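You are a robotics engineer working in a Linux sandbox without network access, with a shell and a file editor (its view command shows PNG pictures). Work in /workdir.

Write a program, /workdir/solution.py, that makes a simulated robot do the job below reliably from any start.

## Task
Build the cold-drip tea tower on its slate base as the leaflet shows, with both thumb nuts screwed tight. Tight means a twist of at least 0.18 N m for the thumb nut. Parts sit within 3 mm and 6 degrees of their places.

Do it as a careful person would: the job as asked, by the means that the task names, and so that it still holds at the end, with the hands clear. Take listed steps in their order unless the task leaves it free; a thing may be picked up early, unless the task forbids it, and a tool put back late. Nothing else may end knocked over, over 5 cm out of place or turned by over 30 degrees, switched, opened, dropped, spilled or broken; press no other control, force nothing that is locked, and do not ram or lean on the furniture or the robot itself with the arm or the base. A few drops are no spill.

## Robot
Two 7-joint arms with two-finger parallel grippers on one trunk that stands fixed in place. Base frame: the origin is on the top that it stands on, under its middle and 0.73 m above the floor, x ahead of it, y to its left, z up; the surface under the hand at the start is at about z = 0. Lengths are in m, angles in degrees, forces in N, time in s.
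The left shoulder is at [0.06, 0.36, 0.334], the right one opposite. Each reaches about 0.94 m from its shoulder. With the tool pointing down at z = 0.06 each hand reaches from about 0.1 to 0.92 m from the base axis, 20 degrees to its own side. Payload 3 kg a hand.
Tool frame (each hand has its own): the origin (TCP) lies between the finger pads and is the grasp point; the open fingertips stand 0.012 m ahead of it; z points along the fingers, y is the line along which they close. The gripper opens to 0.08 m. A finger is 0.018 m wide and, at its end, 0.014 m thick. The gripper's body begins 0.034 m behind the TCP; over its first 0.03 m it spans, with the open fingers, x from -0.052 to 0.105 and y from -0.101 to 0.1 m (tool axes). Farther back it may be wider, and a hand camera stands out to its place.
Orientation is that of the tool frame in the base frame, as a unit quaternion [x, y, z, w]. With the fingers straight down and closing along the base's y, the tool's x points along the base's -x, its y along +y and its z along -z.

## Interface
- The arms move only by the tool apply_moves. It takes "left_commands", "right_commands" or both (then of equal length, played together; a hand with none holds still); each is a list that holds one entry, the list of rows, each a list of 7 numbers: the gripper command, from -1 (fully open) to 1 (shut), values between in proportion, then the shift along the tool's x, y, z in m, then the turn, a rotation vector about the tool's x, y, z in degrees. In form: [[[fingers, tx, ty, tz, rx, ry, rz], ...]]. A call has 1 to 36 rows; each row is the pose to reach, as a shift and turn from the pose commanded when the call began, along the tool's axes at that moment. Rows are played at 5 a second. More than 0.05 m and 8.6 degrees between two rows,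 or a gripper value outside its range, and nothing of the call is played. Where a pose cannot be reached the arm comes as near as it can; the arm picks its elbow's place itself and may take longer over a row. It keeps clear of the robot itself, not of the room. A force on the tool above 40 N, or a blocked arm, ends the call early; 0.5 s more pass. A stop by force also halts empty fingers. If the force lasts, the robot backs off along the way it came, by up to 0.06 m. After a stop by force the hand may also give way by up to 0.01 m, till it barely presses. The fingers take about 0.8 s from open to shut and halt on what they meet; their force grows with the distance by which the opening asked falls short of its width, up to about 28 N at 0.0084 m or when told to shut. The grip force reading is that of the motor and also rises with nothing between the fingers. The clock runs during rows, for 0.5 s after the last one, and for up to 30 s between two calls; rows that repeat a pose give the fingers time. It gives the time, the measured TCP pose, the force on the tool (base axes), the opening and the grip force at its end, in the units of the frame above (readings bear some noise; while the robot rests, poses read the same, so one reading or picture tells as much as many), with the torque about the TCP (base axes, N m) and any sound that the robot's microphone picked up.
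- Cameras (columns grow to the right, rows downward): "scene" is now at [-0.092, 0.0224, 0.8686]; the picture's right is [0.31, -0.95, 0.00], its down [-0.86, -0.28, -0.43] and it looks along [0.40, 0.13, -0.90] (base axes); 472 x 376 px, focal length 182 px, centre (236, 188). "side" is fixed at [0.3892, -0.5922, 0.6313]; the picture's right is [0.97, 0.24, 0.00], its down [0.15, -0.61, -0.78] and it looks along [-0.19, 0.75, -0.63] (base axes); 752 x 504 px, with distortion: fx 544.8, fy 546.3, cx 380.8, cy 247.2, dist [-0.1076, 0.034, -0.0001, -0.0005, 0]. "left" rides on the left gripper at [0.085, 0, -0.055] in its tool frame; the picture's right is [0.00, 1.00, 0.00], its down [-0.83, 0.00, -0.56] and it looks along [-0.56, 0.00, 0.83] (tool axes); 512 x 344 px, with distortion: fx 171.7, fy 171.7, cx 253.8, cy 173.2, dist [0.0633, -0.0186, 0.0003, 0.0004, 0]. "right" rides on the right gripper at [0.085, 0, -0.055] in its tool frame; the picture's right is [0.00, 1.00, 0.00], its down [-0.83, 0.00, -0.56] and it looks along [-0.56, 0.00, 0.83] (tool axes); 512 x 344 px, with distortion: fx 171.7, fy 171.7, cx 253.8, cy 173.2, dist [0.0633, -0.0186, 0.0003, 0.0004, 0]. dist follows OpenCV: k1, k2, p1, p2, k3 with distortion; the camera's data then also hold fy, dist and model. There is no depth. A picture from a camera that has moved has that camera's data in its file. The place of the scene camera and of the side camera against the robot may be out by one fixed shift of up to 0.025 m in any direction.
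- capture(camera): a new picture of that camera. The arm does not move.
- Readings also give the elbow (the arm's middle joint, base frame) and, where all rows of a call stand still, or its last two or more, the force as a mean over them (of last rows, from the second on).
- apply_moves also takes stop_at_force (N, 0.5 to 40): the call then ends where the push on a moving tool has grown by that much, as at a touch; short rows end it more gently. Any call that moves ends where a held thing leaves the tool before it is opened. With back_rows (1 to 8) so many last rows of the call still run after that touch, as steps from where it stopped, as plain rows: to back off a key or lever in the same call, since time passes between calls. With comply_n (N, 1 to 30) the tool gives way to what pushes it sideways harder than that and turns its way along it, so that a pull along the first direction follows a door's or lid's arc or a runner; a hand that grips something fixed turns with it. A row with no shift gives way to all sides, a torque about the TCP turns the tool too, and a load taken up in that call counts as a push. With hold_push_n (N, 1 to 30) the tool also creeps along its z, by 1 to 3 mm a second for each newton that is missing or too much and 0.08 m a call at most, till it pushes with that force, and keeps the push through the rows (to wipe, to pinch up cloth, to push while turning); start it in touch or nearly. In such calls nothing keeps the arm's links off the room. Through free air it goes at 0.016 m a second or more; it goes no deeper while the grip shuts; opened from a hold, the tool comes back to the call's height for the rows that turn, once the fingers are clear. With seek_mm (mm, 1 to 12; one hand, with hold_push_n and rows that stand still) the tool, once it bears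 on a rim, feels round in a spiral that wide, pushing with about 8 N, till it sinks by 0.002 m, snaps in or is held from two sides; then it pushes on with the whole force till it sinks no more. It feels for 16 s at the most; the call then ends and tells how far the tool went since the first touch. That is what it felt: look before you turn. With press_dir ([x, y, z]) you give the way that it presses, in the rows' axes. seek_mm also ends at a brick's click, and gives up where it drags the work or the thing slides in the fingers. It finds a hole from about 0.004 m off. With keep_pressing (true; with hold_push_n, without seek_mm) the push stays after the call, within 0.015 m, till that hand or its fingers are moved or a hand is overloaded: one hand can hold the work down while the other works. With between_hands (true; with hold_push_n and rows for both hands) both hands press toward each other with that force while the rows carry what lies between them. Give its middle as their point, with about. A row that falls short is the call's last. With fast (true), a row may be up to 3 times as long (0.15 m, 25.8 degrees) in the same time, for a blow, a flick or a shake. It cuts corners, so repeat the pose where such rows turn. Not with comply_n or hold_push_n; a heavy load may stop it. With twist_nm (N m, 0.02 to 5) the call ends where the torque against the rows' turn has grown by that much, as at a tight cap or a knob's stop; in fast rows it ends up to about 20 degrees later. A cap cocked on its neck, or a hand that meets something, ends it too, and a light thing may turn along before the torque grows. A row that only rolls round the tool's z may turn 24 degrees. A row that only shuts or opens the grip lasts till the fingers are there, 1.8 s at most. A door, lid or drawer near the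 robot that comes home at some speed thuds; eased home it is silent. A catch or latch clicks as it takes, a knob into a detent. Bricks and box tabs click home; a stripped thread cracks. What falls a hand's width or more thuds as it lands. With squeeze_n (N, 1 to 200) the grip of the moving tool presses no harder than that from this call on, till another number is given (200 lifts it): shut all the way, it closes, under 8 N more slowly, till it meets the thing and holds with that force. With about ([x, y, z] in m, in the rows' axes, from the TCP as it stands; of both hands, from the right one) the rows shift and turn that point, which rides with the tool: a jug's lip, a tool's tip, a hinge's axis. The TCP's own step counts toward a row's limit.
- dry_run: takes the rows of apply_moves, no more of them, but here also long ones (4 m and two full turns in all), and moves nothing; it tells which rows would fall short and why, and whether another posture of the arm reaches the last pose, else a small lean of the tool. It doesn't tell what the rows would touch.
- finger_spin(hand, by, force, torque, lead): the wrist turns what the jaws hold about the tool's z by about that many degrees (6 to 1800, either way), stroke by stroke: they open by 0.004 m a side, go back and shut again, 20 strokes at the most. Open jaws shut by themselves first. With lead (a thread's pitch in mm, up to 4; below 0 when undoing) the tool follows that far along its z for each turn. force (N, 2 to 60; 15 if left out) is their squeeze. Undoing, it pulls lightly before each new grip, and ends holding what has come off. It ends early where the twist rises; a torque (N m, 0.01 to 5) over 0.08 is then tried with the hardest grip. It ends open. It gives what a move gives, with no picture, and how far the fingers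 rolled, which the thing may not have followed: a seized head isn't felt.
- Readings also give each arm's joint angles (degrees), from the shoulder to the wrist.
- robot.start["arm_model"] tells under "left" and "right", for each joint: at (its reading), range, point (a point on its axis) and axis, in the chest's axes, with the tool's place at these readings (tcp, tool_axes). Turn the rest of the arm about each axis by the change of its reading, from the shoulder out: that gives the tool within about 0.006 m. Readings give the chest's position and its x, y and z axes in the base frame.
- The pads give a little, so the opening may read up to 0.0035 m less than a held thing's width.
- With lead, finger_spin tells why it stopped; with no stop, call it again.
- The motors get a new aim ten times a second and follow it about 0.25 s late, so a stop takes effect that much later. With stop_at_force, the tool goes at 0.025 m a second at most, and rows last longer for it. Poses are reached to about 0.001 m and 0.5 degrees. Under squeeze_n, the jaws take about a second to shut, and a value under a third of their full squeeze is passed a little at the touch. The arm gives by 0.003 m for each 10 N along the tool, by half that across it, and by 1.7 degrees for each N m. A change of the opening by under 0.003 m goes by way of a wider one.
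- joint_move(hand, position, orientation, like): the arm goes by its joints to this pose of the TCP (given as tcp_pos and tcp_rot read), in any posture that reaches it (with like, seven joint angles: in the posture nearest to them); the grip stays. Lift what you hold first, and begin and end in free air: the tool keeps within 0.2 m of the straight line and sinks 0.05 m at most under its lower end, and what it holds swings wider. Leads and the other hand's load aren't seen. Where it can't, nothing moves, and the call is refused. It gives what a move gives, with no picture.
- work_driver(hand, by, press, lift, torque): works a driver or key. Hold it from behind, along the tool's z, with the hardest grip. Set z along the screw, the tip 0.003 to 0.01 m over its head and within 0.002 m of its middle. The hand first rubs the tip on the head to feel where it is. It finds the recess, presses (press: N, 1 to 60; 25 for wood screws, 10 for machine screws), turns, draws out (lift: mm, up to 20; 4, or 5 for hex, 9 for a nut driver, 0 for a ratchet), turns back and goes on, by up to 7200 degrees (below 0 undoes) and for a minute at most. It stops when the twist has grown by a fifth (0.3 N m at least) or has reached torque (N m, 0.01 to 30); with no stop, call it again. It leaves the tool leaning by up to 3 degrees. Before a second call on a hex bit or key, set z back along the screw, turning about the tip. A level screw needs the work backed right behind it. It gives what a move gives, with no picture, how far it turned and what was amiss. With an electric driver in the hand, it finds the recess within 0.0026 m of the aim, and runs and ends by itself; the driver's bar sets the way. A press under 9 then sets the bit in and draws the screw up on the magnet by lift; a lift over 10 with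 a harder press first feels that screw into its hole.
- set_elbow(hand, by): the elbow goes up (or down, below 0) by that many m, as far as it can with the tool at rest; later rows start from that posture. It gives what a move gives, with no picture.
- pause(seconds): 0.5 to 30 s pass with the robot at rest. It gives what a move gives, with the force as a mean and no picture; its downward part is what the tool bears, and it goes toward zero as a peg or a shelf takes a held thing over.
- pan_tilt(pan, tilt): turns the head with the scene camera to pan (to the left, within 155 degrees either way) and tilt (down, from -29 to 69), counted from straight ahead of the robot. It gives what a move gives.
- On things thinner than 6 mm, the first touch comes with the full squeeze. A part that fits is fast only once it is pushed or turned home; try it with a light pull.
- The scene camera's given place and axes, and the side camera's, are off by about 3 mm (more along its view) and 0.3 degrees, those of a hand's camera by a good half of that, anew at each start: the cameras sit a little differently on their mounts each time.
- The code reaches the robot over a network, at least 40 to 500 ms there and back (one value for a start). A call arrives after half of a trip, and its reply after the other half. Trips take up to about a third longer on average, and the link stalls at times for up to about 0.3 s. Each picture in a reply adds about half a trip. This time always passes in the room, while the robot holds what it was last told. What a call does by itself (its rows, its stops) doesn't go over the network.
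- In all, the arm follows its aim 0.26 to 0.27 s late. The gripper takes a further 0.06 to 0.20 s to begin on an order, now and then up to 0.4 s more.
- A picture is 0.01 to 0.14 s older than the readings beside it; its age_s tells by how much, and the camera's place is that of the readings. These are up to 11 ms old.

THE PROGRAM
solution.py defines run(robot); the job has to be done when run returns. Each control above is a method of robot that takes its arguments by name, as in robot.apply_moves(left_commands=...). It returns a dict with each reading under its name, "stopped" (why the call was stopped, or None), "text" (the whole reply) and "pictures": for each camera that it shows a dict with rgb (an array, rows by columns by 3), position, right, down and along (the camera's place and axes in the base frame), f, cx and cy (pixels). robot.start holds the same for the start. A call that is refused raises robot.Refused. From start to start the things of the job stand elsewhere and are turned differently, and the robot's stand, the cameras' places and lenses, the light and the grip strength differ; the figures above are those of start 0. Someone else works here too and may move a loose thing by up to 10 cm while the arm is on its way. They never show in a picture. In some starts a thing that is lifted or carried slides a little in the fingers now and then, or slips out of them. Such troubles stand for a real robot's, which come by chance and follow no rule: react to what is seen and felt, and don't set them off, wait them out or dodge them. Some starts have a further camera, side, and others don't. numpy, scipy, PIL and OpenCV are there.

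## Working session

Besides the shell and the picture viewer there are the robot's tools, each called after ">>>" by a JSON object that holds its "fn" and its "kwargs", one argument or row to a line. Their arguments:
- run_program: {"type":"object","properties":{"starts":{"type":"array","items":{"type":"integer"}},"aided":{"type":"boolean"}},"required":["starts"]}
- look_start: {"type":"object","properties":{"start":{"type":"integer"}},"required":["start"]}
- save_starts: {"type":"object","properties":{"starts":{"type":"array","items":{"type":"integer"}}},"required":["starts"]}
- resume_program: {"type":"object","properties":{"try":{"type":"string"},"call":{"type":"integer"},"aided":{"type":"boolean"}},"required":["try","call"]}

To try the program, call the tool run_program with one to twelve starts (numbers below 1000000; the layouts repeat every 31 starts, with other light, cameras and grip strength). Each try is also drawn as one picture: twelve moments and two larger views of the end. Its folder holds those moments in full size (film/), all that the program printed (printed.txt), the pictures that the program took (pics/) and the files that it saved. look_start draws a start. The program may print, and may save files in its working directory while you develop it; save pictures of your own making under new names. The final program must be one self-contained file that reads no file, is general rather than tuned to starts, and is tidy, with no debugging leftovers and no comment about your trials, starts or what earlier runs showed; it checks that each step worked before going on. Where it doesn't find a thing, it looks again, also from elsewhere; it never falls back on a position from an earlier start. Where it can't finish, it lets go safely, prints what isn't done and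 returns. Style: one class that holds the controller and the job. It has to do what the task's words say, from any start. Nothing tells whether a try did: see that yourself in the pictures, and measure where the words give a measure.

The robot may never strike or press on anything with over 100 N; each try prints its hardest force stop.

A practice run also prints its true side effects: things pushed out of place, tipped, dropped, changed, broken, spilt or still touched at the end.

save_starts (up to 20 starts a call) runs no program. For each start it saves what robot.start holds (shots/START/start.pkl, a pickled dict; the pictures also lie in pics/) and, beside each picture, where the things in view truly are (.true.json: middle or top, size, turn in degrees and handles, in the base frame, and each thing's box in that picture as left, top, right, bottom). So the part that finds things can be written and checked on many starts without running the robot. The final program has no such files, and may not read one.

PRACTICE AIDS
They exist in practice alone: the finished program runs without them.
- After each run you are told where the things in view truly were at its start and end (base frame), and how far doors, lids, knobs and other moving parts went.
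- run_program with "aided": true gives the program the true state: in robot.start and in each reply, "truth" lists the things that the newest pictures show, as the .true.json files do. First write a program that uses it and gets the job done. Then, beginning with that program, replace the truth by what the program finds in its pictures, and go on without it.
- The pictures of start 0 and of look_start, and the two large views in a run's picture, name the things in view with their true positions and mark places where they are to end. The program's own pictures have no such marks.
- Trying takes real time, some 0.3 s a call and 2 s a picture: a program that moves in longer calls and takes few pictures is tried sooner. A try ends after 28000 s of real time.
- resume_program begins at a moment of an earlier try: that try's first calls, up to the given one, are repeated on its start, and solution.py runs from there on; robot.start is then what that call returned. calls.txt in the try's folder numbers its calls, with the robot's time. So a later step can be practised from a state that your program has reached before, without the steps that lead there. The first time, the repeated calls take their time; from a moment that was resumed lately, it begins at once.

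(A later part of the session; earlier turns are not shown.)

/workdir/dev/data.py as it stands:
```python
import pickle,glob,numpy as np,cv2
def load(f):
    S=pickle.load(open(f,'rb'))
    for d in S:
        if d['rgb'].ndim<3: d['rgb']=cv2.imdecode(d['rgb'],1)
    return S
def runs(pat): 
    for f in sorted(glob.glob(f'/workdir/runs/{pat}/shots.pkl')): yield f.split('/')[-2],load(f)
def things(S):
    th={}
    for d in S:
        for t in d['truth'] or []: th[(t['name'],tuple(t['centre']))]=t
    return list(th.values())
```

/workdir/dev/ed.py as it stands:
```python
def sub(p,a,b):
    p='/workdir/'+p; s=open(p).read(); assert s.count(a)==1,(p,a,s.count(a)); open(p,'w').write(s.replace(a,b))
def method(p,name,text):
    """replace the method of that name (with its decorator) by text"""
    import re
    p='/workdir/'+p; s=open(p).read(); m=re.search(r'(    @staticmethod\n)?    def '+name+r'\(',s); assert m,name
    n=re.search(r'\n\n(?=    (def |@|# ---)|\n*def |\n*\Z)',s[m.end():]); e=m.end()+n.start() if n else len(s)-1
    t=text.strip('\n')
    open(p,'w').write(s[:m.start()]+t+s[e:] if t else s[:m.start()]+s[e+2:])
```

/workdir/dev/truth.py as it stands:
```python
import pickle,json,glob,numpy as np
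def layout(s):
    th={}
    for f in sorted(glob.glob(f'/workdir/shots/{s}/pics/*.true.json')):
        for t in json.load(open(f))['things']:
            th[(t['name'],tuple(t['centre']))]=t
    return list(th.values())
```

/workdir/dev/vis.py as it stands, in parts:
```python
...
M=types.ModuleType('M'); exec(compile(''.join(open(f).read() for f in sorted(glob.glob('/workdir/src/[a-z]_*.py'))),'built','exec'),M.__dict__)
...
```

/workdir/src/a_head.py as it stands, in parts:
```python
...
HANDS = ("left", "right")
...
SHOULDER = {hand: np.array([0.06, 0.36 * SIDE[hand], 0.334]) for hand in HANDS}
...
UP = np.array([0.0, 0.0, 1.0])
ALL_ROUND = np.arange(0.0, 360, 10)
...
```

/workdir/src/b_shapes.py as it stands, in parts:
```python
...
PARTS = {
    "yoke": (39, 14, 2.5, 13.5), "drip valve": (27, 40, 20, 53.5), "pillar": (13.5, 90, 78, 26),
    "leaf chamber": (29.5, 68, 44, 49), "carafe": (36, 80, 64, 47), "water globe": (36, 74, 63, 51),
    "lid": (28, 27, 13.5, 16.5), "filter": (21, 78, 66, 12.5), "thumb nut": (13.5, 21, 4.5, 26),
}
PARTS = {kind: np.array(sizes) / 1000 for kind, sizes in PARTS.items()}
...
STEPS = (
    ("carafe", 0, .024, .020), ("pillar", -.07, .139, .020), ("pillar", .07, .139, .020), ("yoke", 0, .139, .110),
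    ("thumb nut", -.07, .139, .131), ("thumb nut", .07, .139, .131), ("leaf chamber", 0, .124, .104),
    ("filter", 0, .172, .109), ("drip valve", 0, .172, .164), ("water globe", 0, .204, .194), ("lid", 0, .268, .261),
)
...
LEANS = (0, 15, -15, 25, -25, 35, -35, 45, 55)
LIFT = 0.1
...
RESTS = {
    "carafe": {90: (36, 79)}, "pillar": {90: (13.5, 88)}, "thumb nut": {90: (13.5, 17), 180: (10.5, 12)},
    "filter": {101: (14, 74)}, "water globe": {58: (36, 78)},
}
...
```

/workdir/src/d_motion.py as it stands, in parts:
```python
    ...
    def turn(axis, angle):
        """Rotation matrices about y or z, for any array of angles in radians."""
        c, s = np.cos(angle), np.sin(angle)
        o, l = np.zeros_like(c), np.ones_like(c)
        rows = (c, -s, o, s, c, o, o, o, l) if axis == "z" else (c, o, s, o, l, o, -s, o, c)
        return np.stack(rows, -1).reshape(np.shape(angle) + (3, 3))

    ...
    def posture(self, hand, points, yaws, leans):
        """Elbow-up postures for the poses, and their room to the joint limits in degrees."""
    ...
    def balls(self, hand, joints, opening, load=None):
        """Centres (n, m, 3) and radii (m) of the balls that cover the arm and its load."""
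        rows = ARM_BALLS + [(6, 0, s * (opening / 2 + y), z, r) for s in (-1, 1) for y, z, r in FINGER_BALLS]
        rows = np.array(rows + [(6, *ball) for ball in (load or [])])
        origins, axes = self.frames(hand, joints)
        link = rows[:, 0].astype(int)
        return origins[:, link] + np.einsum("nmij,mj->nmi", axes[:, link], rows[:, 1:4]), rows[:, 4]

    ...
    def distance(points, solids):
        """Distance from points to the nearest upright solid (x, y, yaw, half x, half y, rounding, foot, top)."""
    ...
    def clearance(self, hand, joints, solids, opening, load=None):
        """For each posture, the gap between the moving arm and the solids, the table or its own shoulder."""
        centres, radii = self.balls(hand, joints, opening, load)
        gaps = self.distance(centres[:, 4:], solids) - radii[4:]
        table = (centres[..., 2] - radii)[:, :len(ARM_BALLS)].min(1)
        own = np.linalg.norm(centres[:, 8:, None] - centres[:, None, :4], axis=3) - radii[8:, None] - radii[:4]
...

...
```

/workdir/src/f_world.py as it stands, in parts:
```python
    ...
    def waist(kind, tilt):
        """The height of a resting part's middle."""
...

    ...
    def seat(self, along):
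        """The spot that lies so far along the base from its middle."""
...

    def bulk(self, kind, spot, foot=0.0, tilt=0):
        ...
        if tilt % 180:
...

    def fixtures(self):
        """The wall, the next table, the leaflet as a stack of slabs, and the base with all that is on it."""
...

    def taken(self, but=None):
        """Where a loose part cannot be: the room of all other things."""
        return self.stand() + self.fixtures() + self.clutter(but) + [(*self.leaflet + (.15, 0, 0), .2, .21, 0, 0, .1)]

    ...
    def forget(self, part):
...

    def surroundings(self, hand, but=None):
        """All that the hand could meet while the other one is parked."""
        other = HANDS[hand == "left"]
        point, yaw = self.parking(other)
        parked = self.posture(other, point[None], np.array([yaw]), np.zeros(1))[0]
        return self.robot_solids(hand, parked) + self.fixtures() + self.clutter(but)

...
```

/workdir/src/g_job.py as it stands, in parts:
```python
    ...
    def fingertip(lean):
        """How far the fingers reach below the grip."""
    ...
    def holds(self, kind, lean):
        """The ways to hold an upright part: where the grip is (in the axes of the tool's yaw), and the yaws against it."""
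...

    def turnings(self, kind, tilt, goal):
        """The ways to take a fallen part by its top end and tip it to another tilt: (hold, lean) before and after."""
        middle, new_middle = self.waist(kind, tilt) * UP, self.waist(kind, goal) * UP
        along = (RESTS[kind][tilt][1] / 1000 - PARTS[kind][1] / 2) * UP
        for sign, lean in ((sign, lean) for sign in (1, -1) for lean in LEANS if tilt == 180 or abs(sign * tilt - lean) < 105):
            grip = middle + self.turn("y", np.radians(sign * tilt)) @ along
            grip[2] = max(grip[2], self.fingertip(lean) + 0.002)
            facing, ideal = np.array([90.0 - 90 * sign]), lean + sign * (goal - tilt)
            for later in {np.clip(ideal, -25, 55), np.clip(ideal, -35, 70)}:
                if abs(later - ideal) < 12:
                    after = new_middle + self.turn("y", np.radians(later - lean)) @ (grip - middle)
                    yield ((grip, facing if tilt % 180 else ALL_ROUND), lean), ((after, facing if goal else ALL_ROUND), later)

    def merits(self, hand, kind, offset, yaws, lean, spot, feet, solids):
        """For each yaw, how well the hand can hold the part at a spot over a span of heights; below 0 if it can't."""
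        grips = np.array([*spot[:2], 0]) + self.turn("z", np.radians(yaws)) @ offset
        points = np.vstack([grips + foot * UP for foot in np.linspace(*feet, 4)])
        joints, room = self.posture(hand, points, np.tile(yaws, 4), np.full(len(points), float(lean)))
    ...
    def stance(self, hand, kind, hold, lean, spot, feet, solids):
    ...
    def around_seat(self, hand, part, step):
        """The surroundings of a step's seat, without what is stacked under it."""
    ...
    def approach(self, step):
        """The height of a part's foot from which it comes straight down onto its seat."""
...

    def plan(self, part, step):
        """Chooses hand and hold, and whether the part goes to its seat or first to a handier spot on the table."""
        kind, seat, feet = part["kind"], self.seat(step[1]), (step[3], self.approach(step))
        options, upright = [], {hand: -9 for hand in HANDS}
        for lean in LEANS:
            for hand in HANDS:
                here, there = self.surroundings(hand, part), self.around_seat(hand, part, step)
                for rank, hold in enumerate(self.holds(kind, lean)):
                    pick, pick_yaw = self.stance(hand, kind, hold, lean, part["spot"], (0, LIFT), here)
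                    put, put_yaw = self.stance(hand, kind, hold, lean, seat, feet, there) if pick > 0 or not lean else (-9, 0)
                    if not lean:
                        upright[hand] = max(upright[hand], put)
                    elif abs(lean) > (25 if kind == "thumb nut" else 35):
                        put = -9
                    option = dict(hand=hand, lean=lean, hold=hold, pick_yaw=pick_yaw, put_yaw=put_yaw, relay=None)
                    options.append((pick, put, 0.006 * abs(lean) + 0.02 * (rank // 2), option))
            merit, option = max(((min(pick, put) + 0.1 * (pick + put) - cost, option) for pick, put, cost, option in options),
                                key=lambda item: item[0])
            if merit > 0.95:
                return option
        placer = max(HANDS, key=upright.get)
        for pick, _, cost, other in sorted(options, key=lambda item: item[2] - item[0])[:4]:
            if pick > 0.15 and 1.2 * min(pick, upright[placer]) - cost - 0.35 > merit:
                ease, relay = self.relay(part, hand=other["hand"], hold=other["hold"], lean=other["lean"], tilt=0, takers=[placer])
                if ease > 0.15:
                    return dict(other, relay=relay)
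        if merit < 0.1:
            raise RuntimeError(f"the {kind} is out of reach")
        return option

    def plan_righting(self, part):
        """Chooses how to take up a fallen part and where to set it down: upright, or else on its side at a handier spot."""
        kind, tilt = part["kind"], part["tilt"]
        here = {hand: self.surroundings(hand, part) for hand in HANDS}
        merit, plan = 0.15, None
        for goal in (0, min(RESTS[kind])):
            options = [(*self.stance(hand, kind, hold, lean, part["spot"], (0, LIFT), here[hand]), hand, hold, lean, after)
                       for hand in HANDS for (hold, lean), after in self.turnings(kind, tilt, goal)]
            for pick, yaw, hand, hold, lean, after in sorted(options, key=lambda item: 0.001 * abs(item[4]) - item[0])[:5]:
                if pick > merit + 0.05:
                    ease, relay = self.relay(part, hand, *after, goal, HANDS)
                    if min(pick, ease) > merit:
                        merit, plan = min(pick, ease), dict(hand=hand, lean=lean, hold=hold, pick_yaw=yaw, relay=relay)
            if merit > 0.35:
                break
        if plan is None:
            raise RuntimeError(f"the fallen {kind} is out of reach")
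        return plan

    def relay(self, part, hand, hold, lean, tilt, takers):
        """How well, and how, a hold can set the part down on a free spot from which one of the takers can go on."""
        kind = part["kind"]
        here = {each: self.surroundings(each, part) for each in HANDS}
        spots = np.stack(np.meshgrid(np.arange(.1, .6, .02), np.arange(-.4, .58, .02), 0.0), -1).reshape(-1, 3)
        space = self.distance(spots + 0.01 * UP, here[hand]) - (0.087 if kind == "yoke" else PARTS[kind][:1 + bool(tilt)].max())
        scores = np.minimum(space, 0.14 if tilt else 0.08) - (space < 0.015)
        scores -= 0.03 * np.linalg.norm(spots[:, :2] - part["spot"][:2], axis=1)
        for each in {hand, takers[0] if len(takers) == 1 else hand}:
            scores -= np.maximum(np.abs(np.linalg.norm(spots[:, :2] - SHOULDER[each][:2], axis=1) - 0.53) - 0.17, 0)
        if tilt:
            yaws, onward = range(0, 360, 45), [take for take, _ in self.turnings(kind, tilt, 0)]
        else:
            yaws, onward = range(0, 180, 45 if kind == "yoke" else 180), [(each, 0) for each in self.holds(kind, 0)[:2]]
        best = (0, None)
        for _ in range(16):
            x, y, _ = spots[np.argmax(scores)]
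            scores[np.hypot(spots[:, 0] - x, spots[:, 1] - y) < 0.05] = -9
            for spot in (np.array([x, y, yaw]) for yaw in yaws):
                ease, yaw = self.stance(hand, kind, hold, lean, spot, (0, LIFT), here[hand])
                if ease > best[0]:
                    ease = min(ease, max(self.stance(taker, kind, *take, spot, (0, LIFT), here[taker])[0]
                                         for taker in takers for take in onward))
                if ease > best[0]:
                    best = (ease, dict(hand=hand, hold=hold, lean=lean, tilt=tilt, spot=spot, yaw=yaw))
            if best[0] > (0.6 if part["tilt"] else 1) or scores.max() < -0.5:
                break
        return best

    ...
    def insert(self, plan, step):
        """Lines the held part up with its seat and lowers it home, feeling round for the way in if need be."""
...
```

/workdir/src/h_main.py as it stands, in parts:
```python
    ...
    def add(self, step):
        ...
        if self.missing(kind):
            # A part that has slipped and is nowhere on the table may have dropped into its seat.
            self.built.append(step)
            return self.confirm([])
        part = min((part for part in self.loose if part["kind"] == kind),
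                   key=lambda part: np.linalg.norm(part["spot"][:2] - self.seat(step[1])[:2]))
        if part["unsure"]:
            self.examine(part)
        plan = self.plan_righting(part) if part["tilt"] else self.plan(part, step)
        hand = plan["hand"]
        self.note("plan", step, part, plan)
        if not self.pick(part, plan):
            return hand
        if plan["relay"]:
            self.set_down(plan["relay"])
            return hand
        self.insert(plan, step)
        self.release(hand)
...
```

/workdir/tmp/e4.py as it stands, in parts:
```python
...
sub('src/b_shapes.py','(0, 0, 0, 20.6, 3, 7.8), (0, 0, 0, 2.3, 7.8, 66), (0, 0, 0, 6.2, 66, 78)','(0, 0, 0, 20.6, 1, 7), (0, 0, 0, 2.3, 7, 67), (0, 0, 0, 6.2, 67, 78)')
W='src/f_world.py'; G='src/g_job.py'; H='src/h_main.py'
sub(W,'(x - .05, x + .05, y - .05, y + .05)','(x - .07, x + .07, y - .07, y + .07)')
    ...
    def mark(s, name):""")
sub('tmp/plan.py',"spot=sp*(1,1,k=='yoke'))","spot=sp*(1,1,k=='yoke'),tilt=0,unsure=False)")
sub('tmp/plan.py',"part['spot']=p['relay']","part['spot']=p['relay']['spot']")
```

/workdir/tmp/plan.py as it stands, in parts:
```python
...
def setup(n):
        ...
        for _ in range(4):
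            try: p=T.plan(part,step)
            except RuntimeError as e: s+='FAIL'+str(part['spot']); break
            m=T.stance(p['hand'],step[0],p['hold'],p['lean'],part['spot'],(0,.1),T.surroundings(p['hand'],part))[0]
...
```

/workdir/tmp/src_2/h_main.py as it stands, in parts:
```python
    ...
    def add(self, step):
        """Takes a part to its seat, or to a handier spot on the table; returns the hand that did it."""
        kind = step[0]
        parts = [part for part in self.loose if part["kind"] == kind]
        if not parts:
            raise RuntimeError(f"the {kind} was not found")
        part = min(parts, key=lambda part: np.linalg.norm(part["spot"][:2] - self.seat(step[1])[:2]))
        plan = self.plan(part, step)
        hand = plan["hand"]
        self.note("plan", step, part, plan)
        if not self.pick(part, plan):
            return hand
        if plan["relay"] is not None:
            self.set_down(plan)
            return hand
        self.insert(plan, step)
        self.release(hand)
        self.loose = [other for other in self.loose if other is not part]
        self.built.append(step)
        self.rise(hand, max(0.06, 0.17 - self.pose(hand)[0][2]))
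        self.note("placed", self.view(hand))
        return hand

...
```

```bash
cd /workdir; cat > tmp/plan3.py <<'P'
import sys; sys.path[:0]=['dev','tmp']
from vis import *
from plan import setup
import collections
def scen(rng,n,si):
    step=M.STEPS[si]; k=step[0]; T=setup(n)
    for st in M.STEPS[:si]:
        ps=[p for p in T.loose if p['kind']==st[0]]
        if ps: T.forget(min(ps,key=lambda p:np.linalg.norm(p['spot'][:2]-T.seat(st[1])[:2])))
        T.built.append(st)
    ps=[p for p in T.loose if p['kind']==k]
    if not ps: return None,None
    part=ps[rng.integers(len(ps))]; old=part['spot'].copy(); part['tilt']=int(rng.choice(list(M.RESTS[k])))
    for _ in range(50):
        a=rng.uniform(0,360); u=np.array([np.cos(np.radians(a)),np.sin(np.radians(a)),0])
        sp=old*(1,1,0)+u*M.PARTS[k][1]*.6+rng.normal(0,.015,3)*(1,1,0)
        pts=np.array([sp+u*t*M.PARTS[k][1]/2 for t in(-1,0,1)])+.01*M.UP
        if T.distance(pts,T.taken(part)).min()>M.PARTS[k][0]*.8: break
    part['spot']=np.array([sp[0],sp[1],a]); return T,part
if __name__=='__main__':
  rng=np.random.default_rng(0); C=collections.defaultdict(list)
  for n in range(int(sys.argv[1]),31,2):
    for si in (0,1,4,7):
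        T,part=scen(rng,n,si)
        if T is None: continue
        k=part['kind']; tilt=part['tilt']; res=[]
        for clut in (1,0):
            if not clut: T.loose=[part]
            here={h:T.surroundings(h,part) for h in M.HANDS}
            a=max(T.stance(h,k,hold,lean,part['spot'],(0,.1),here[h])[0] for h in M.HANDS for (hold,lean),_ in T.turnings(k,tilt,min(M.RESTS[k])))
            ys=np.array([0,180,30,-30,150,210.]) if k!='thumb nut' else M.ALL_ROUND
            b=max(T.stance(h,k,(np.array([0,0,max(T.waist(k,tilt),.0165)]),ys),lean,part['spot'],(0,.1),here[h])[0] for h in M.HANDS for lean in M.LEANS)
            res+=[a,max(a,b)]
        C[k].append(res)
        if res[0]<.2: print(n,k,tilt,part['spot'],np.array(res))
  for k in C: print(k,(np.array(C[k])>.2).mean(0))
P
export OMP_NUM_THREADS=1; (timeout 500 python3 tmp/plan3.py 0 > tmp/p1.txt 2>&1 &  timeout 500 python3 tmp/plan3.py 1 > tmp/p2.txt 2>&1; wait); cat tmp/p1.txt tmp/p2.txt
```

```text
0 pillar 90 [ 0.53  0.28 71.46] [-3.02 -0.63 -3.02 -0.63]
0 filter 101 [  0.06   0.1  179.96] [-2.96  1.03 -2.96  1.03]
2 carafe 90 [  0.19   0.39 256.01] [-4.   -0.55 -4.    0.46]
4 pillar 90 [  0.2   -0.23 258.92] [-0.33  1.03 -0.33  1.05]
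4 filter 101 [  0.4   -0.14 154.91] [-1.48  1.03  1.03  1.05]
6 filter 101 [  0.32  -0.25 252.95] [-1.64  0.87  1.05  1.05]
8 carafe 90 [ 0.37  0.17 21.41] [-0.05  1.04  1.05  1.05]
8 pillar 90 [  0.47   0.04 279.25] [-0.33  0.41 -0.33  0.41]
10 carafe 90 [ 0.21  0.39 88.97] [0.14 0.39 0.14 0.39]
10 pillar 90 [  0.2   -0.16 208.2 ] [-0.89  0.36  1.05  1.05]
12 carafe 90 [  0.09   0.11 242.11] [-1.57  1.04 -1.57  1.04]
12 pillar 90 [ 0.16 -0.2  26.02] [-0.98  1.03  1.05  1.05]
12 thumb nut 180 [ 0.5 -0.1 31.6] [-0.25  0.5   0.25  0.99]
14 pillar 90 [  0.07  -0.09 178.77] [-2.8   1.03 -2.8   1.03]
16 pillar 90 [ 0.22  0.09 23.5 ] [-0.02 -0.02  0.11  1.05]
18 carafe 90 [  0.35   0.36 116.02] [0.09 1.04 0.09 1.05]
18 pillar 90 [ 0.64 -0.11  0.11] [-3.15 -0.65 -3.15 -0.65]
18 filter 101 [  0.28  -0.13 352.69] [-1.73  1.04  1.05  1.05]
20 filter 101 [ 0.23 -0.05 44.17] [-1.64  1.05  1.05  1.05]
22 carafe 90 [  0.25   0.46 322.85] [0.15 0.62 1.04 1.05]
22 pillar 90 [  0.29   0.32 204.85] [-1.16  1.04  0.74  1.05]
22 filter 101 [  0.14  -0.2  158.12] [-0.5   1.04 -0.5   1.04]
24 carafe 90 [  0.23   0.28 100.83] [-1.55  1.05 -1.55  1.05]
24 pillar 90 [ 0.52  0.26 63.15] [-0.83  0.21 -0.83  0.21]
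24 filter 101 [  0.48  -0.19 318.03] [0.07 1.05 0.07 1.05]
26 thumb nut 90 [  0.18   0.32 212.39] [-3.21  0.49 -3.21  0.63]
26 filter 101 [  0.2    0.18 324.4 ] [0.12 1.05 0.12 1.05]
28 pillar 90 [  0.14   0.21 171.57] [-2.82  0.5  -2.82  1.04]
28 thumb nut 90 [ 0.32 -0.01 68.8 ] [-0.39  1.04  1.05  1.05]
28 filter 101 [  0.08   0.13 142.08] [-1.2   0.69 -1.2   0.69]
30 pillar 90 [  0.15  -0.02 153.62] [-1.27  0.45 -1.27  0.45]
30 filter 101 [  0.48   0.09 296.64] [-1.75  0.89 -1.75  0.89]
carafe [0.53 0.93 0.67 1.  ]
pillar [0.25 0.81 0.44 0.88]
thumb nut [0.81 1.   0.94 1.  ]
filter [0.38 1.   0.62 1.  ]
1 filter 101 [  0.08   0.18 241.42] [-0.25  0.4  -0.25  0.4 ]
3 pillar 90 [  0.38   0.16 189.13] [-1.12  1.03  1.04  1.05]
5 pillar 90 [  0.28   0.01 162.12] [-0.38  1.03  1.03  1.05]
7 carafe 90 [  0.12  -0.02 165.62] [-1.33  1.03 -1.33  1.03]
7 pillar 90 [  0.12   0.1  282.88] [-1.5   1.04 -1.5   1.04]
7 filter 101 [ 0.29 -0.16  5.29] [-0.63  0.47 -0.63  0.47]
9 thumb nut 90 [  0.21   0.16 159.39] [0.01 0.7  1.04 1.04]
11 carafe 90 [  0.2   -0.21 272.86] [0.07 1.05 0.07 1.05]
11 pillar 90 [  0.49  -0.23 302.87] [-1.84  1.03 -1.84  1.04]
11 filter 101 [ 0.28 -0.26 81.31] [-0.65  1.05 -0.65  1.05]
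13 pillar 90 [  0.07   0.15 225.54] [-0.77  1.03 -0.77  1.03]
15 carafe 90 [  0.44   0.3  311.32] [-0.63  1.03 -0.63  1.05]
15 pillar 90 [ 0.39 -0.17 97.14] [0.13 1.03 1.05 1.05]
15 filter 101 [  0.23   0.23 269.37] [-2.27 -0.25 -2.27 -0.25]
17 pillar 90 [  0.31   0.24 202.1 ] [-0.55  1.04  0.2   1.05]
19 pillar 90 [  0.05   0.07 139.7 ] [-2.61 -0.14 -2.61 -0.14]
19 thumb nut 90 [  0.08   0.13 314.47] [-0.83  1.04 -0.83  1.04]
23 carafe 90 [  0.08   0.17 288.33] [-0.6   1.02  0.2   1.03]
23 pillar 90 [  0.43  -0.27 235.84] [-0.34  1.04  1.05  1.05]
23 thumb nut 90 [  0.29   0.3  117.2 ] [-1.01  1.04  1.03  1.05]
23 filter 101 [  0.19  -0.3  152.15] [-4.06 -0.31 -4.06  0.56]
25 pillar 90 [  0.08   0.16 130.43] [-0.18  1.03 -0.18  1.03]
25 thumb nut 180 [0.3  0.46 0.11] [0.03 0.03 1.04 1.04]
25 filter 101 [  0.37  -0.03 253.36] [-0.44  1.05 -0.44  1.05]
27 carafe 90 [  0.15   0.51 152.68] [-0.51  0.32 -0.51  0.56]
27 thumb nut 90 [  0.31   0.41 152.55] [-0.19  1.04 -0.19  1.04]
29 carafe 90 [ 0.25  0.33 14.48] [-0.16  1.03  1.05  1.05]
29 filter 101 [ 0.2   0.06 68.62] [-2.59  1.03 -2.59  1.03]
carafe [0.6  1.   0.73 1.  ]
pillar [0.33 0.93 0.6  0.93]
thumb nut [0.67 0.93 0.87 1.  ]
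filter [0.53 0.87 0.53 0.93]
```

```bash
cd /workdir; cat > tmp/e5.py <<'P'
import sys; sys.path.insert(0,'dev')
from ed import *
W='src/f_world.py'; G='src/g_job.py'; H='src/h_main.py'
method(W,'clutter','''
    def clutter(self, *but):
        return [solid for part in self.loose if not any(part is other for other in but)
                for solid in self.bulk(part["kind"], part["spot"], 0, part["tilt"])]
''')
sub(W,'def taken(self, but=None):','def taken(self, *but):')
sub(W,'self.clutter(but) + [(*self.leaflet','self.clutter(*but) + [(*self.leaflet')
sub(W,'def surroundings(self, hand, but=None):','def surroundings(self, hand, *but):')
sub(W,'self.fixtures() + self.clutter(but)','self.fixtures() + self.clutter(*but)')
method(G,'turnings','''
    def turnings(self, kind, tilt, goal):
        """The ways to take a part and to set it down at a tilt, each as (hold, lean) before and after."""
        if not tilt:
            return [((hold, lean), (hold, lean)) for lean in LEANS for hold in self.holds(kind, lean)]
        middle, ways = self.waist(kind, tilt) * UP, []
        along = (RESTS[kind][tilt][1] / 1000 - PARTS[kind][1] / 2) * UP
        for sign, lean in ((sign, lean) for sign in (1, -1) for lean in LEANS if tilt == 180 or abs(sign * tilt - lean) < 105):
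            grip = middle + self.turn("y", np.radians(sign * tilt)) @ along
            grip[2] = max(grip[2], self.fingertip(lean) + 0.002)
            facing, ideal = np.array([90.0 - 90 * sign]), lean + sign * (goal - tilt)
            for later in {np.clip(ideal, -25, 55), np.clip(ideal, -35, 70)}:
                if abs(later - ideal) < 12:
                    after = self.waist(kind, goal) * UP + self.turn("y", np.radians(later - lean)) @ (grip - middle)
                    ways.append((((grip, facing if tilt % 180 else ALL_ROUND), lean), ((after, facing if goal else ALL_ROUND), later)))
        return ways
''')
method(G,'plan','''
    def plan(self, part, step):
        """Chooses hand and hold, and whether the part goes to its seat or first to a handier spot; None if it can't be had."""
        if part["tilt"]:
            return self.plan_relay(part, HANDS)[1]
        kind, seat, feet = part["kind"], self.seat(step[1]), (step[3], self.approach(step))
        merit, plan, upright = 0.1, None, {hand: -9 for hand in HANDS}
        for lean in (lean for lean in LEANS if abs(lean) <= (25 if kind == "thumb nut" else 35)):
            for hand in HANDS:
                here, there = self.surroundings(hand, part), self.around_seat(hand, part, step)
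                for rank, hold in enumerate(self.holds(kind, lean)):
                    pick, pick_yaw = self.stance(hand, kind, hold, lean, part["spot"], (0, LIFT), here)
                    put, put_yaw = self.stance(hand, kind, hold, lean, seat, feet, there) if pick > 0 or not lean else (-9, 0)
                    upright[hand] = max(upright[hand], -9 if lean else put)
                    worth = min(pick, put) + 0.1 * (pick + put) - 0.006 * abs(lean) - 0.02 * (rank // 2)
                    if worth > merit:
                        merit, plan = worth, dict(hand=hand, lean=lean, hold=hold, pick_yaw=pick_yaw, put_yaw=put_yaw, relay=None)
            if merit > 0.95:
                return plan
        placer = max(HANDS, key=upright.get)
        ease, other = self.plan_relay(part, [placer])
        return other if other and (plan is None or 1.2 * min(ease, upright[placer]) - 0.4 > merit) and upright[placer] > 0.1 else plan
''')
method(G,'plan_righting','''
    def takings(self, part, goal, *gone):
        """The ways to take a part towards a tilt with some things gone, best first: (merit, plan, hold and lean after)."""
        kind, ways = part["kind"], []
        for hand in HANDS:
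            here = self.surroundings(hand, part, *gone)
            for (hold, lean), after in self.turnings(kind, part["tilt"], goal):
                merit, yaw = self.stance(hand, kind, hold, lean, part["spot"], (0, LIFT), here)
                ways.append((merit - 0.002 * abs(lean), dict(hand=hand, lean=lean, hold=hold, pick_yaw=yaw), after))
        return sorted(ways, key=lambda way: -way[0])

    @staticmethod
    def goals(part):
        """The tilts at which a part may be set down: upright, or a fallen one else on its side."""
        return (0, min(RESTS[part["kind"]])) if part["tilt"] else (0,)

    def plan_relay(self, part, takers, away=None):
        """How well, and how, a part can be moved to a spot on the table from which one of the takers can go on."""
        merit, plan = 0.1, None
        for goal in self.goals(part):
            for pick, way, after in self.takings(part, goal)[:4]:
                if pick > merit + 0.05:
                    ease, relay = self.relay(part, way["hand"], *after, goal, takers, away)
                    if min(pick, ease) > merit:
                        merit, plan = min(pick, ease), dict(way, relay=relay)
            if merit > 0.3:
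                break
        return merit, plan

    def make_room(self, part):
        """A neighbour that keeps the hands from a part, and the plan that takes it away."""
        blockers = sorted((other for other in self.loose if other is not part),
                          key=lambda other: -np.linalg.norm((other["spot"] - part["spot"])[:2]))
        for other in list(blockers):
            rest = [blocker for blocker in blockers if blocker is not other]
            if self.takings(part, self.goals(part)[-1], *rest)[0][0] > 0.25:
                blockers = rest
        for other in reversed(blockers):
            if np.linalg.norm((other["spot"] - part["spot"])[:2]) < 0.2:
                plan = self.plan_relay(other, HANDS, part["spot"])[1]
                if plan:
                    return other, plan
        raise RuntimeError(f"the {part['kind']} is out of reach")
''')
sub(G,'def relay(self, part, hand, hold, lean, tilt, takers):\n        """How well, and how, a hold can set the part down on a free spot from which one of the takers can go on."""',
 'def relay(self, part, hand, hold, lean, tilt, takers, away):\n        """How well, and where, a hold can set a part down on a free spot that a taker can reach and that is far from away."""')
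sub(G,'''        for each in {hand, takers[0] if len(takers) == 1 else hand}:
            scores -= np.maximum(np.abs(np.linalg.norm(spots[:, :2] - SHOULDER[each][:2], axis=1) - 0.53) - 0.17, 0)
''','''        strain = {each: np.maximum(np.abs(np.linalg.norm((spots - SHOULDER[each])[:, :2], axis=1) - 0.53) - 0.16, 0) for each in HANDS}
        scores -= 0.5 * strain[hand] + np.min([strain[taker] for taker in takers], axis=0)
        if away is not None:
            scores -= np.linalg.norm((spots - away)[:, :2], axis=1) < 0.24
''')
sub(H,'''        plan = self.plan_righting(part) if part["tilt"] else self.plan(part, step)
''','''        plan = self.plan(part, step)
        if plan is None:
            part, plan = self.make_room(part)
''')
sub('tmp/plan.py',"""            try: p=T.plan(part,step)
            except RuntimeError as e: s+='FAIL'+str(part['spot']); break""","""            p=T.plan(part,step)
            if p is None: s+='FAIL'+str(part['spot']); break""")
P
python3 tmp/e5.py; cat > tmp/plan2.py <<'P'
import sys; sys.path[:0]=['dev','tmp']
from vis import *
from plan3 import scen
rng=np.random.default_rng(int(sys.argv[1]))
for n in map(int,sys.argv[2:]):
  for si in (0,1,4,7):
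    T,part=scen(rng,n,si)
    if T is None: continue
    k=part['kind']; s=f"{n} {k} {part['tilt']} {part['spot']}: "; t0=time.time()
    for _ in range(7):
        if not part['tilt']: break
        q=part; p=T.plan(part,M.STEPS[si])
        if p is None:
            try: q,p=T.make_room(part); s+=f"<{q['kind']}>"
            except RuntimeError as e: s+='FAIL'; break
        r=p['relay']; m=T.stance(p['hand'],q['kind'],p['hold'],p['lean'],q['spot'],(0,.1),T.surroundings(p['hand'],q))[0]
        s+=f"{p['hand'][0]} {p['lean']}({m:.1f})>{r['lean']} {r['tilt']}; "; q.update(spot=r['spot'],tilt=r['tilt'])
    print(s,f'{time.time()-t0:.0f}s',flush=True)
P
export OMP_NUM_THREADS=1; (timeout 560 python3 tmp/plan2.py 1 0 1 2 3 4 5 6 7 > tmp/p1.txt 2>&1 &  timeout 560 python3 tmp/plan.py $(seq 0 30) > tmp/p2.txt 2>&1; wait); cat tmp/p1.txt tmp/p2.txt
```

```text
0 carafe 90 [  0.36   0.43 184.26]: <yoke>r 0(1.0)>0 0; <leaf chamber>l 55(1.0)>55 0; FAIL 7s
0 pillar 90 [  0.52   0.19 279.61]: <water globe>r 0(1.0)>0 0; <yoke>r 0(1.0)>0 0; FAIL 7s
0 thumb nut 180 [  0.15   0.2  165.36]: FAIL 4s
0 filter 101 [ 0.13  0.1  68.88]: r 0(0.4)>0 101; r -25(0.9)>70 0;  1s
1 carafe 90 [  0.14   0.03 315.55]: l -15(1.0)>70 0;  0s
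1 pillar 90 [  0.19  -0.3  232.46]: <thumb nut>l 0(1.0)>0 0; <drip valve>l 0(1.0)>0 0; FAIL 6s
1 thumb nut 90 [  0.2    0.09 230.16]: r -25(0.5)>55 0;  1s
1 filter 101 [  0.04   0.2  173.6 ]: FAIL 1s
2 carafe 90 [0.26 0.43 8.82]: <pillar>r -35(1.0)>-35 0; <leaf chamber>r 0(1.0)>0 0; l 45(1.1)>-35 0;  5s
2 pillar 90 [  0.27   0.33 237.73]: <leaf chamber>r 0(1.0)>0 0; <pillar>r 0(1.1)>0 0; FAIL 7s
2 thumb nut 180 [ 0.31  0.1  22.58]: r -25(0.8)>55 90; r -25(0.9)>55 0;  5s
2 filter 101 [  0.23  -0.13 114.03]: <water globe>l 0(1.1)>0 0; l -25(0.6)>70 0;  2s
3 carafe 90 [0.29 0.5  2.1 ]: l -15(1.0)>70 0;  0s
3 pillar 90 [  0.09  -0.05 227.94]: <filter>l 0(1.1)>0 0; FAIL 4s
3 thumb nut 90 [  0.37   0.24 312.24]: l -25(0.9)>55 0;  2s
3 filter 101 [  0.23  -0.08 195.72]: l 15(1.0)>15 101; l -25(0.9)>70 0;  1s
4 carafe 90 [ 0.27  0.25 92.47]: r 0(1.0)>0 90; r -15(1.0)>70 0;  1s
4 pillar 90 [ 0.19  0.23 46.32]: <leaf chamber>r -15(1.0)>-15 0; FAIL 4s
4 thumb nut 180 [  0.56  -0.31 211.15]: r -25(0.9)>55 90; r 55(0.6)>-25 0;  8s
4 filter 101 [  0.42  -0.17 161.42]: <water globe>r 0(1.1)>0 0; r 25(0.6)>25 101; r -25(0.9)>70 0;  3s
5 carafe 90 [  0.16   0.62 102.17]: l -15(1.0)>70 0;  0s
5 pillar 90 [  0.22   0.38 214.92]: <thumb nut>l 25(1.0)>25 0; FAIL 4s
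5 thumb nut 90 [  0.48  -0.03 175.84]: r -25(0.9)>55 0;  2s
5 filter 101 [  0.32  -0.16 282.63]: l -25(0.9)>70 0;  0s
6 carafe 90 [ 0.22  0.16 53.66]: r -15(0.3)>70 0;  0s
6 pillar 90 [ 0.21 -0.15 44.81]: l 0(0.2)>0 90; l -15(1.0)>70 0;  1s
6 thumb nut 180 [  0.12  -0.05 302.84]: l -25(0.9)>55 90; l -25(0.5)>55 0;  6s
6 filter 101 [  0.32  -0.26 249.7 ]: <water globe>l 0(1.1)>0 0; l 0(1.0)>0 101; r -25(0.9)>70 0;  3s
7 carafe 90 [  0.14  -0.03 129.52]: <filter>l 0(1.1)>0 0; <thumb nut>r 0(1.0)>0 0; <pillar>r 0(1.0)>0 0; FAIL 9s
7 pillar 90 [  0.06   0.14 181.37]: <thumb nut>r 0(1.1)>0 0; FAIL 4s
7 thumb nut 90 [  0.25  -0.21 269.36]: l -25(0.9)>55 0;  1s
7 filter 101 [  0.21  -0.18 273.88]: l 0(1.0)>0 101; r -25(0.9)>70 0;  1s
0 cara:l-15 pill:r pill:r yoke:r nut:r(0.9) nut:l cham:l55(1.0)>r filt:r15 valv:r glob:r lid:r 5s
1 cara:r-15 pill:r pill:l15[0.9] yoke:l45>r nut:r-15 nut:l15[1.0] cham:r filt:r-15 valv:l[0.9] glob:l lid:r 6s
2 cara:l55(0.8)>l pill:r pill:r25 yoke:r nut:r nut:r cham:r filt:l valv:r glob:l lid:l 4s
3 cara:l35>r pill:r pill:r yoke:l15 nut:l nut:r cham:r filt:r valv:r glob:r lid:l 4s
4 cara:r pill:l pill:r15 yoke:r nut:l nut:r15(0.9) cham:r15 filt:l valv:l glob:l lid:l 3s
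5 cara:l35>r pill:r35 pill:r yoke:r nut:l25 nut:r cham:l15 filt:r(0.9) valv:r(0.9) glob:r lid:r 5s
6 cara:r pill:r pill:l yoke:r nut:l nut:l-25 cham:r-15 filt:l valv:r15 glob:l lid:l(0.8) 3s
7 cara:l pill:r pill:l yoke:r nut:r nut:l15 cham:l55(0.6)>l filt:l valv:l glob:l lid:l-25 4s
8 cara:r pill:l pill:r(1.0) yoke:r nut:l nut:r-15(0.4) cham:r filt:r valv:l glob:r lid:l 4s
9 cara:r-15 pill:r pill:l15 yoke:l nut:r25(0.7) nut:l cham:r filt:r valv:l glob:l lid:l 4s
10 cara:l55>r pill:l pill:r25 yoke:r nut:r nut:r cham:l45(0.6)>r filt:l15 valv:r glob:l lid:l 6s
11 cara:l pill:l pill:r15 yoke:l nut:l nut:l cham:r15 filt:l valv:l glob:l lid:r15 5s
12 cara:r pill:l pill:l-15 yoke:r nut:r15(0.6) nut:r cham:r filt:r valv:l glob:r lid:l 4s
13 cara:r-15 pill:r15 pill:r yoke:l25 nut:l45(1.0)>r nut:l15 cham:l35 filt:r valv:r glob:r lid:l15 6s
14 cara:l55>r pill:r pill:r25 yoke:r nut:r nut:r15 cham:r filt:l15 valv:r-15 glob:r lid:r 5s
15 cara:r pill:r pill:r15 yoke:l nut:r nut:l45>r cham:l55>r filt:r-25(1.0) valv:r glob:l lid:r 6s
16 cara:r-25[1.0] pill:r pill:r yoke:l nut:r nut:l cham:r filt:l valv:l glob:r lid:l 3s
17 cara:r pill:r15 pill:r yoke:l[1.0] nut:l15 nut:r cham:l55>r filt:r valv:l15 glob:l lid:l 4s
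18 cara:r pill:r15 pill:r yoke:l nut:r nut:l25 cham:l55>r filt:l valv:r glob:l lid:r 5s
19 cara:r pill:r-15 pill:r15 yoke:l nut:r nut:r15 cham:l35 filt:l valv:l glob:r lid:r15 5s
20 cara:r pill:r pill:l55(0.7)>r yoke:l[0.9] nut:r(0.6) nut:l cham:r-15 filt:l15 valv:l15 glob:r lid:r 6s
21 cara:r pill:l15 pill:r yoke:r nut:l nut:r15 cham:r filt:l valv:l55(0.4)>l glob:l lid:l 4s
22 cara:l45>r pill:r15 pill:r yoke:r nut:l55(0.8)>r nut:l15 cham:l55(0.8)>r filt:l15[0.9] valv:r glob:r(0.9) lid:l15 8s
23 cara:r-25[1.0] pill:l pill:r yoke:r nut:r15 nut:r cham:r15 filt:l-15 valv:l glob:l lid:r 3s
24 cara:r pill:r pill:r yoke:r nut:l25(1.0) nut:FAIL[0.18 0.39 0.  ] cham:r-15 filt:r valv:l[0.9] glob:r lid:l 4s
25 cara:r pill:r(0.8) pill:l yoke:r nut:r nut:l55(0.8)>l cham:l15 filt:r valv:l glob:l lid:l 6s
26 cara:r pill:l55(0.4)>r pill:r yoke:l nut:r-25(0.9) nut:l-15(0.9) cham:r filt:r valv:l glob:r lid:r 5s
27 cara:l45>r pill:r pill:FAIL[0.21 0.4  0.  ] yoke:l35 nut:l25 nut:r cham:l35 filt:r15 valv:r(0.9) glob:r15 lid:r15 8s
28 carafe:ABSENT pill:r pill:r yoke:l[0.9] nut:r nut:l cham:l15 filt:r15 valv:r glob:r lid:r 2s
29 cara:r-25(1.0)[1.0] pill:r pill:r yoke:r nut:l15 nut:r cham:r filt:r valv:l-15 glob:l lid:r 4s
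30 cara:r-15 pill:r15 pill:r yoke:r nut:r-25(0.6) nut:l cham:l45>r filt:r valv:l15 glob:r lid:r 6s
```

```bash
cd /workdir; cat > tmp/plan4.py <<'P'
import sys; sys.path[:0]=['dev','tmp']
from vis import *
from plan import setup
for n,si,xy in ((24,5,(.18,.39)),(27,2,(.21,.4)),(21,8,None),(26,1,None),(8,5,None)):
    T=setup(n)
    for st in M.STEPS[:si]:
        ps=[p for p in T.loose if p['kind']==st[0]]
        T.forget(min(ps,key=lambda p:np.linalg.norm(p['spot'][:2]-T.seat(st[1])[:2]))); T.built.append(st)
    ps=[p for p in T.loose if p['kind']==M.STEPS[si][0]]
    part=min(ps,key=lambda p:np.linalg.norm(p['spot'][:2]-T.seat(M.STEPS[si][1])[:2]))
    print(n,part,'base',T.base)
    for gone in ([],T.loose):
        print('  ',[(round(float(m),2),w['hand'],w['lean'],float(w['pick_yaw'])) for m,w,a in T.takings(part,0,*gone)[:5]])
    try: q,p=T.make_room(part); print('  room',q['kind'],q['spot'],p['relay']['spot'])
    except RuntimeError as e: print(e)
P
OMP_NUM_THREADS=1 python3 tmp/plan4.py
```

```text
24 {'kind': 'thumb nut', 'spot': array([0.18, 0.39, 0.  ]), 'tilt': 0, 'unsure': False} base [ 0.26  0.08 -9.  ]
   [(0.06, 'left', 55, 20.0), (-0.12, 'right', 55, 340.0), (-0.32, 'left', -35, 190.0), (-0.83, 'left', 45, 330.0), (-0.95, 'right', 45, 330.0)]
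   [(0.06, 'left', 55, 20.0), (-0.12, 'right', 55, 340.0), (-0.32, 'left', -35, 190.0), (-0.83, 'left', 45, 330.0), (-0.95, 'right', 45, 330.0)]
the thumb nut is out of reach
27 {'kind': 'pillar', 'spot': array([0.21, 0.4 , 0.  ]), 'tilt': 0, 'unsure': False} base [  0.26   0.24 172.  ]
   [(0.94, 'left', 55, 20.0), (0.32, 'left', 45, 10.0), (0.17, 'right', 55, 340.0), (-0.32, 'left', 35, 320.0), (-0.32, 'left', -35, 150.0)]
   [(0.94, 'left', 55, 20.0), (0.32, 'left', 45, 10.0), (0.17, 'right', 55, 340.0), (-0.32, 'left', 35, 320.0), (-0.32, 'left', -35, 150.0)]
the pillar is out of reach
21 {'kind': 'drip valve', 'spot': array([ 0.17, -0.28, -0.  ]), 'tilt': 0, 'unsure': False} base [ 0.24 -0.04 -4.  ]
   [(0.29, 'left', 55, 350.0), (0.14, 'right', 55, 350.0), (-0.02, 'left', -15, 230.0), (-0.12, 'left', 45, 350.0), (-0.34, 'right', 45, 350.0)]
   [(0.98, 'left', -25, 190.0), (0.92, 'left', 55, 10.0), (0.72, 'left', -35, 190.0), (0.7, 'right', 55, 40.0), (0.67, 'left', -15, 220.0)]
the drip valve is out of reach
26 {'kind': 'pillar', 'spot': array([ 0.18,  0.39, -0.  ]), 'tilt': 0, 'unsure': False} base [  0.3    0.09 -94.  ]
   [(0.24, 'left', 55, 20.0), (-0.32, 'left', -35, 180.0), (-0.34, 'left', 45, 340.0), (-0.54, 'left', 35, 10.0), (-2.13, 'right', 35, 300.0)]
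   [(0.24, 'left', 55, 20.0), (-0.32, 'left', -35, 180.0), (-0.34, 'left', 45, 340.0), (-0.54, 'left', 35, 10.0), (-2.13, 'right', 35, 300.0)]
  room thumb nut [0.2  0.33 0.  ] [0.46 0.   0.  ]
8 {'kind': 'thumb nut', 'spot': array([ 0.22,  0.32, -0.  ]), 'tilt': 0, 'unsure': False} base [   0.29    0.03 -178.  ]
   [(0.67, 'left', 55, 10.0), (0.52, 'right', 45, 10.0), (0.36, 'right', -15, 120.0), (0.23, 'left', 45, 10.0), (0.07, 'right', 35, 10.0)]
   [(1.0, 'right', -15, 130.0), (0.98, 'right', -25, 120.0), (0.95, 'right', 45, 310.0), (0.68, 'right', 35, 310.0), (0.67, 'right', 55, 0.0)]
the thumb nut is out of reach
```

```bash
cd /workdir; cat > tmp/e6.py <<'P'
import sys; sys.path.insert(0,'dev')
from ed import *
G='src/g_job.py'
sub(G,'''                    put, put_yaw = self.stance(hand, kind, hold, lean, seat, feet, there) if pick > 0 or not lean else (-9, 0)
                    upright[hand] = max(upright[hand], -9 if lean else put)
''','''                    put, put_yaw = self.stance(hand, kind, hold, lean, seat, feet, there)
                    placing[hand] = max(placing[hand], put - 0.01 * abs(lean))
''')
sub(G,'merit, plan, upright = 0.1','merit, plan, placing = 0.1')
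sub(G,'''        placer = max(HANDS, key=upright.get)
        ease, other = self.plan_relay(part, [placer])
        return other if other and (plan is None or 1.2 * min(ease, upright[placer]) - 0.4 > merit) and upright[placer] > 0.1 else plan
''','''        placer = max(HANDS, key=placing.get)
        if placing[placer] < -0.25:
            raise RuntimeError(f"the seat of the {kind} is out of reach")
        ease, other = self.plan_relay(part, [placer])
        return other if plan is None or 1.2 * min(ease, placing[placer]) - 0.5 > merit else plan
''')
sub(G,'ways.append((merit - 0.002 * abs(lean), dict(','ways.append((merit, dict(')
sub(G,'key=lambda way: -way[0])','key=lambda way: 0.002 * abs(way[1]["lean"]) - way[0])')
P
python3 tmp/e6.py; cat > tmp/plan5.py <<'P'
import sys; sys.path[:0]=['dev','tmp']
from vis import *
from plan import setup
T=setup(24); part=[p for p in T.loose if abs(p['spot'][1]-.39)<.01 and p['kind']=='thumb nut'][0]; print(part['spot']*1000); k=part['kind']
T.loose=[part]
for hand in M.HANDS:
  S=T.surroundings(hand,part)
  for lean in (0,15,25,35,45,55,65,-15,-25,-35):
    off,yaws=T.holds(k,lean)[0]; pts=np.tile(part['spot']*(1,1,0)+off,(36,1))
    q,room=T.posture(hand,pts,yaws,np.full(36,float(lean))); q2,room2=T.posture(hand,pts+.1*M.UP,yaws,np.full(36,float(lean)))
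    gap=np.minimum(T.clearance(hand,q,S,.046),T.clearance(hand,q2,S,.046)); room=np.minimum(room,room2)
    m=np.minimum(gap/.015,(room-2)/8); i=m.argmax()
    c,r=T.balls(hand,q[i:i+1],.046); g=np.array([T.distance(c[0,4:],[s])-r[4:] for s in S]); a,b=np.unravel_index(g.argmin(),g.shape)
    print(hand,lean,yaws[i],'gap %.1f room %.0f'%(gap[i]*1000,room[i]),np.round(S[a],3),'%.1f'%(g.min()*1000),(M.ARM_BALLS+['f']*8)[b+4],c[0,b+4]*1000)
P
OMP_NUM_THREADS=1 python3 tmp/plan5.py; cat dev/m_guard.py; grep -E "GUARD|DRY" runs/02[23]*/log.txt | head -40 | cut -c1-220
```

```text
[177. 394.   0.]
left 0 0.0 gap -34.1 room -90 [0.06 0.36 0.   0.   0.   0.1  0.03 0.14] -34.1 (6, 0.094, 0, -0.068, 0.025) [132.24 408.35 102.05]
left 15 0.0 gap 20.4 room -90 [0.06 0.36 0.   0.   0.   0.1  0.03 0.14] 31.5 (6, 0.094, 0, -0.068, 0.025) [187.1  444.28 129.96]
left 25 0.0 gap -16.3 room -90 [0.06 0.36 0.   0.   0.   0.1  0.03 0.14] -16.3 (6, 0.094, 0, -0.068, 0.025) [153.96 406.28 123.16]
left 35 40.0 gap -32.6 room 0 [0.06 0.36 0.   0.   0.   0.1  0.03 0.14] -32.6 (6, 0.094, 0, -0.068, 0.025) [147.89 369.58 129.11]
left 45 330.0 gap -11.1 room 0 [0.06 0.36 0.   0.   0.   0.1  0.03 0.14] -11.1 (6, 0.094, 0, -0.068, 0.025) [161.08 403.19 133.9 ]
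left 55 20.0 gap 2.6 room 5 [0.06 0.36 0.   0.   0.   0.1  0.03 0.14] 2.6 (6, 0.094, 0, -0.068, 0.025) [178.68 394.61 134.76]
left 65 20.0 gap -3.4 room 11 [0.06 0.36 0.   0.   0.   0.1  0.03 0.14] 19.7 f [163.33 420.95  16.04]
left -15 0.0 gap -51.5 room -90 [0.06 0.36 0.   0.   0.   0.1  0.03 0.14] -51.5 (6, 0.094, 0, -0.068, 0.025) [ 88.65 407.42  56.51]
left -25 0.0 gap -20.4 room -90 [0.06 0.36 0.   0.   0.   0.1  0.03 0.14] -12.5 (6, 0.094, 0, -0.068, 0.025) [143.5  429.22  58.22]
left -35 190.0 gap -3.7 room 0 [0.06 0.36 0.   0.   0.   0.1  0.03 0.14] 18.2 (6, -0.037, 0.018, -0.072, 0.018) [190.95 378.18  99.69]
right 0 300.0 gap -72.9 room 0 [0.06 0.36 0.   0.   0.   0.1  0.03 0.14] -72.9 (6, 0, np.float64(-0.08), -0.07, 0.025) [107.72 354.    86.5 ]
right 15 310.0 gap -47.6 room 0 [0.06 0.36 0.   0.   0.   0.1  0.03 0.14] -46.7 (6, 0, np.float64(-0.08), -0.07, 0.025) [127.36 328.7   86.04]
right 25 310.0 gap -43.7 room 10 [0.06 0.36 0.   0.   0.   0.1  0.03 0.14] -43.7 (6, 0.011, np.float64(-0.092), -0.044, 0.01) [112.07 328.26  63.71]
right 35 320.0 gap -35.6 room 31 [0.06 0.36 0.   0.   0.   0.1  0.03 0.14] -21.5 (6, 0.011, np.float64(-0.092), -0.044, 0.01) [130.29 313.09  61.84]
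right 45 330.0 gap -11.6 room 32 [0.06 0.36 0.   0.   0.   0.1  0.03 0.14] -11.1 (6, 0.094, 0, -0.068, 0.025) [161.08 403.19 133.9 ]
right 55 340.0 gap -0.1 room 19 [0.06 0.36 0.   0.   0.   0.1  0.03 0.14] 2.3 (6, 0.094, 0, -0.068, 0.025) [178.68 393.39 134.76]
right 65 340.0 gap -3.4 room 14 [0.06 0.36 0.   0.   0.   0.1  0.03 0.14] 7.9 f [163.33 367.05  16.04]
right -15 130.0 gap -46.7 room 36 [0.06 0.36 0.   0.   0.   0.1  0.03 0.14] -46.7 (6, 0, np.float64(0.08), -0.07, 0.025) [127.36 328.7   86.04]
right -25 130.0 gap -43.7 room 40 [0.06 0.36 0.   0.   0.   0.1  0.03 0.14] -43.7 (6, -0.011, np.float64(0.092), -0.044, 0.01) [112.07 328.26  63.71]
right -35 140.0 gap -35.6 room 38 [0.06 0.36 0.   0.   0.   0.1  0.03 0.14] -21.5 (6, -0.011, np.float64(0.092), -0.044, 0.01) [130.29 313.09  61.84]
class Main(Dev):
    def main(s):
        for hand in HANDS: s.rise(hand, max(0.36 - s.pose(hand)[0][2], 0))
        s.base=np.array([.3,0,0]); s.leaflet=np.array([.9,0,0]); out=[]
        def probe(h,tag,centre,ang,z,yaw,lean=0,r0=.26,st=.005):
            u=np.array([np.cos(np.radians(ang)),np.sin(np.radians(ang)),0]); c=np.array([*centre,z])
            R=s.attitude(yaw,lean); p,Q=s.pose(h); poses=[(c+u*r0+(.3-z)*UP,R)]+[(c+u*(r0-st*i),R) for i in range(35)]
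            rows=[[0,*(Q.T@(a-p)).tolist(),*Rotation.from_matrix(Q.T@b).as_rotvec(degrees=True).tolist()] for a,b in poses]
            t=s.robot.dry_run(**{h+'_commands':[rows]})['text']
            out.append((h,tag,centre,ang,z,yaw,lean,r0,st,t))
        h='left'; s.use(h); s.travel(h,np.array([.3,-.15,.35]),-60)
        for ang in (20,55,90):
            for z in (.02,.06,.1,.14,.2,.26):
                for dy in (0,45,90,135,180): probe(h,'foot',(.06,-.36),ang,z,ang+dy-180)
        s.travel(h,np.array([.3,0,.35]),-60)
        for ang in (0,45,-45):
            for z in (.02,.06,.1,.14,.2,.26):
                for dy in (0,90,180): probe(h,'mast',(0,0),ang,z,ang+dy-180,r0=.22)
        pickle.dump(out,open('probe.pkl','wb'))
```

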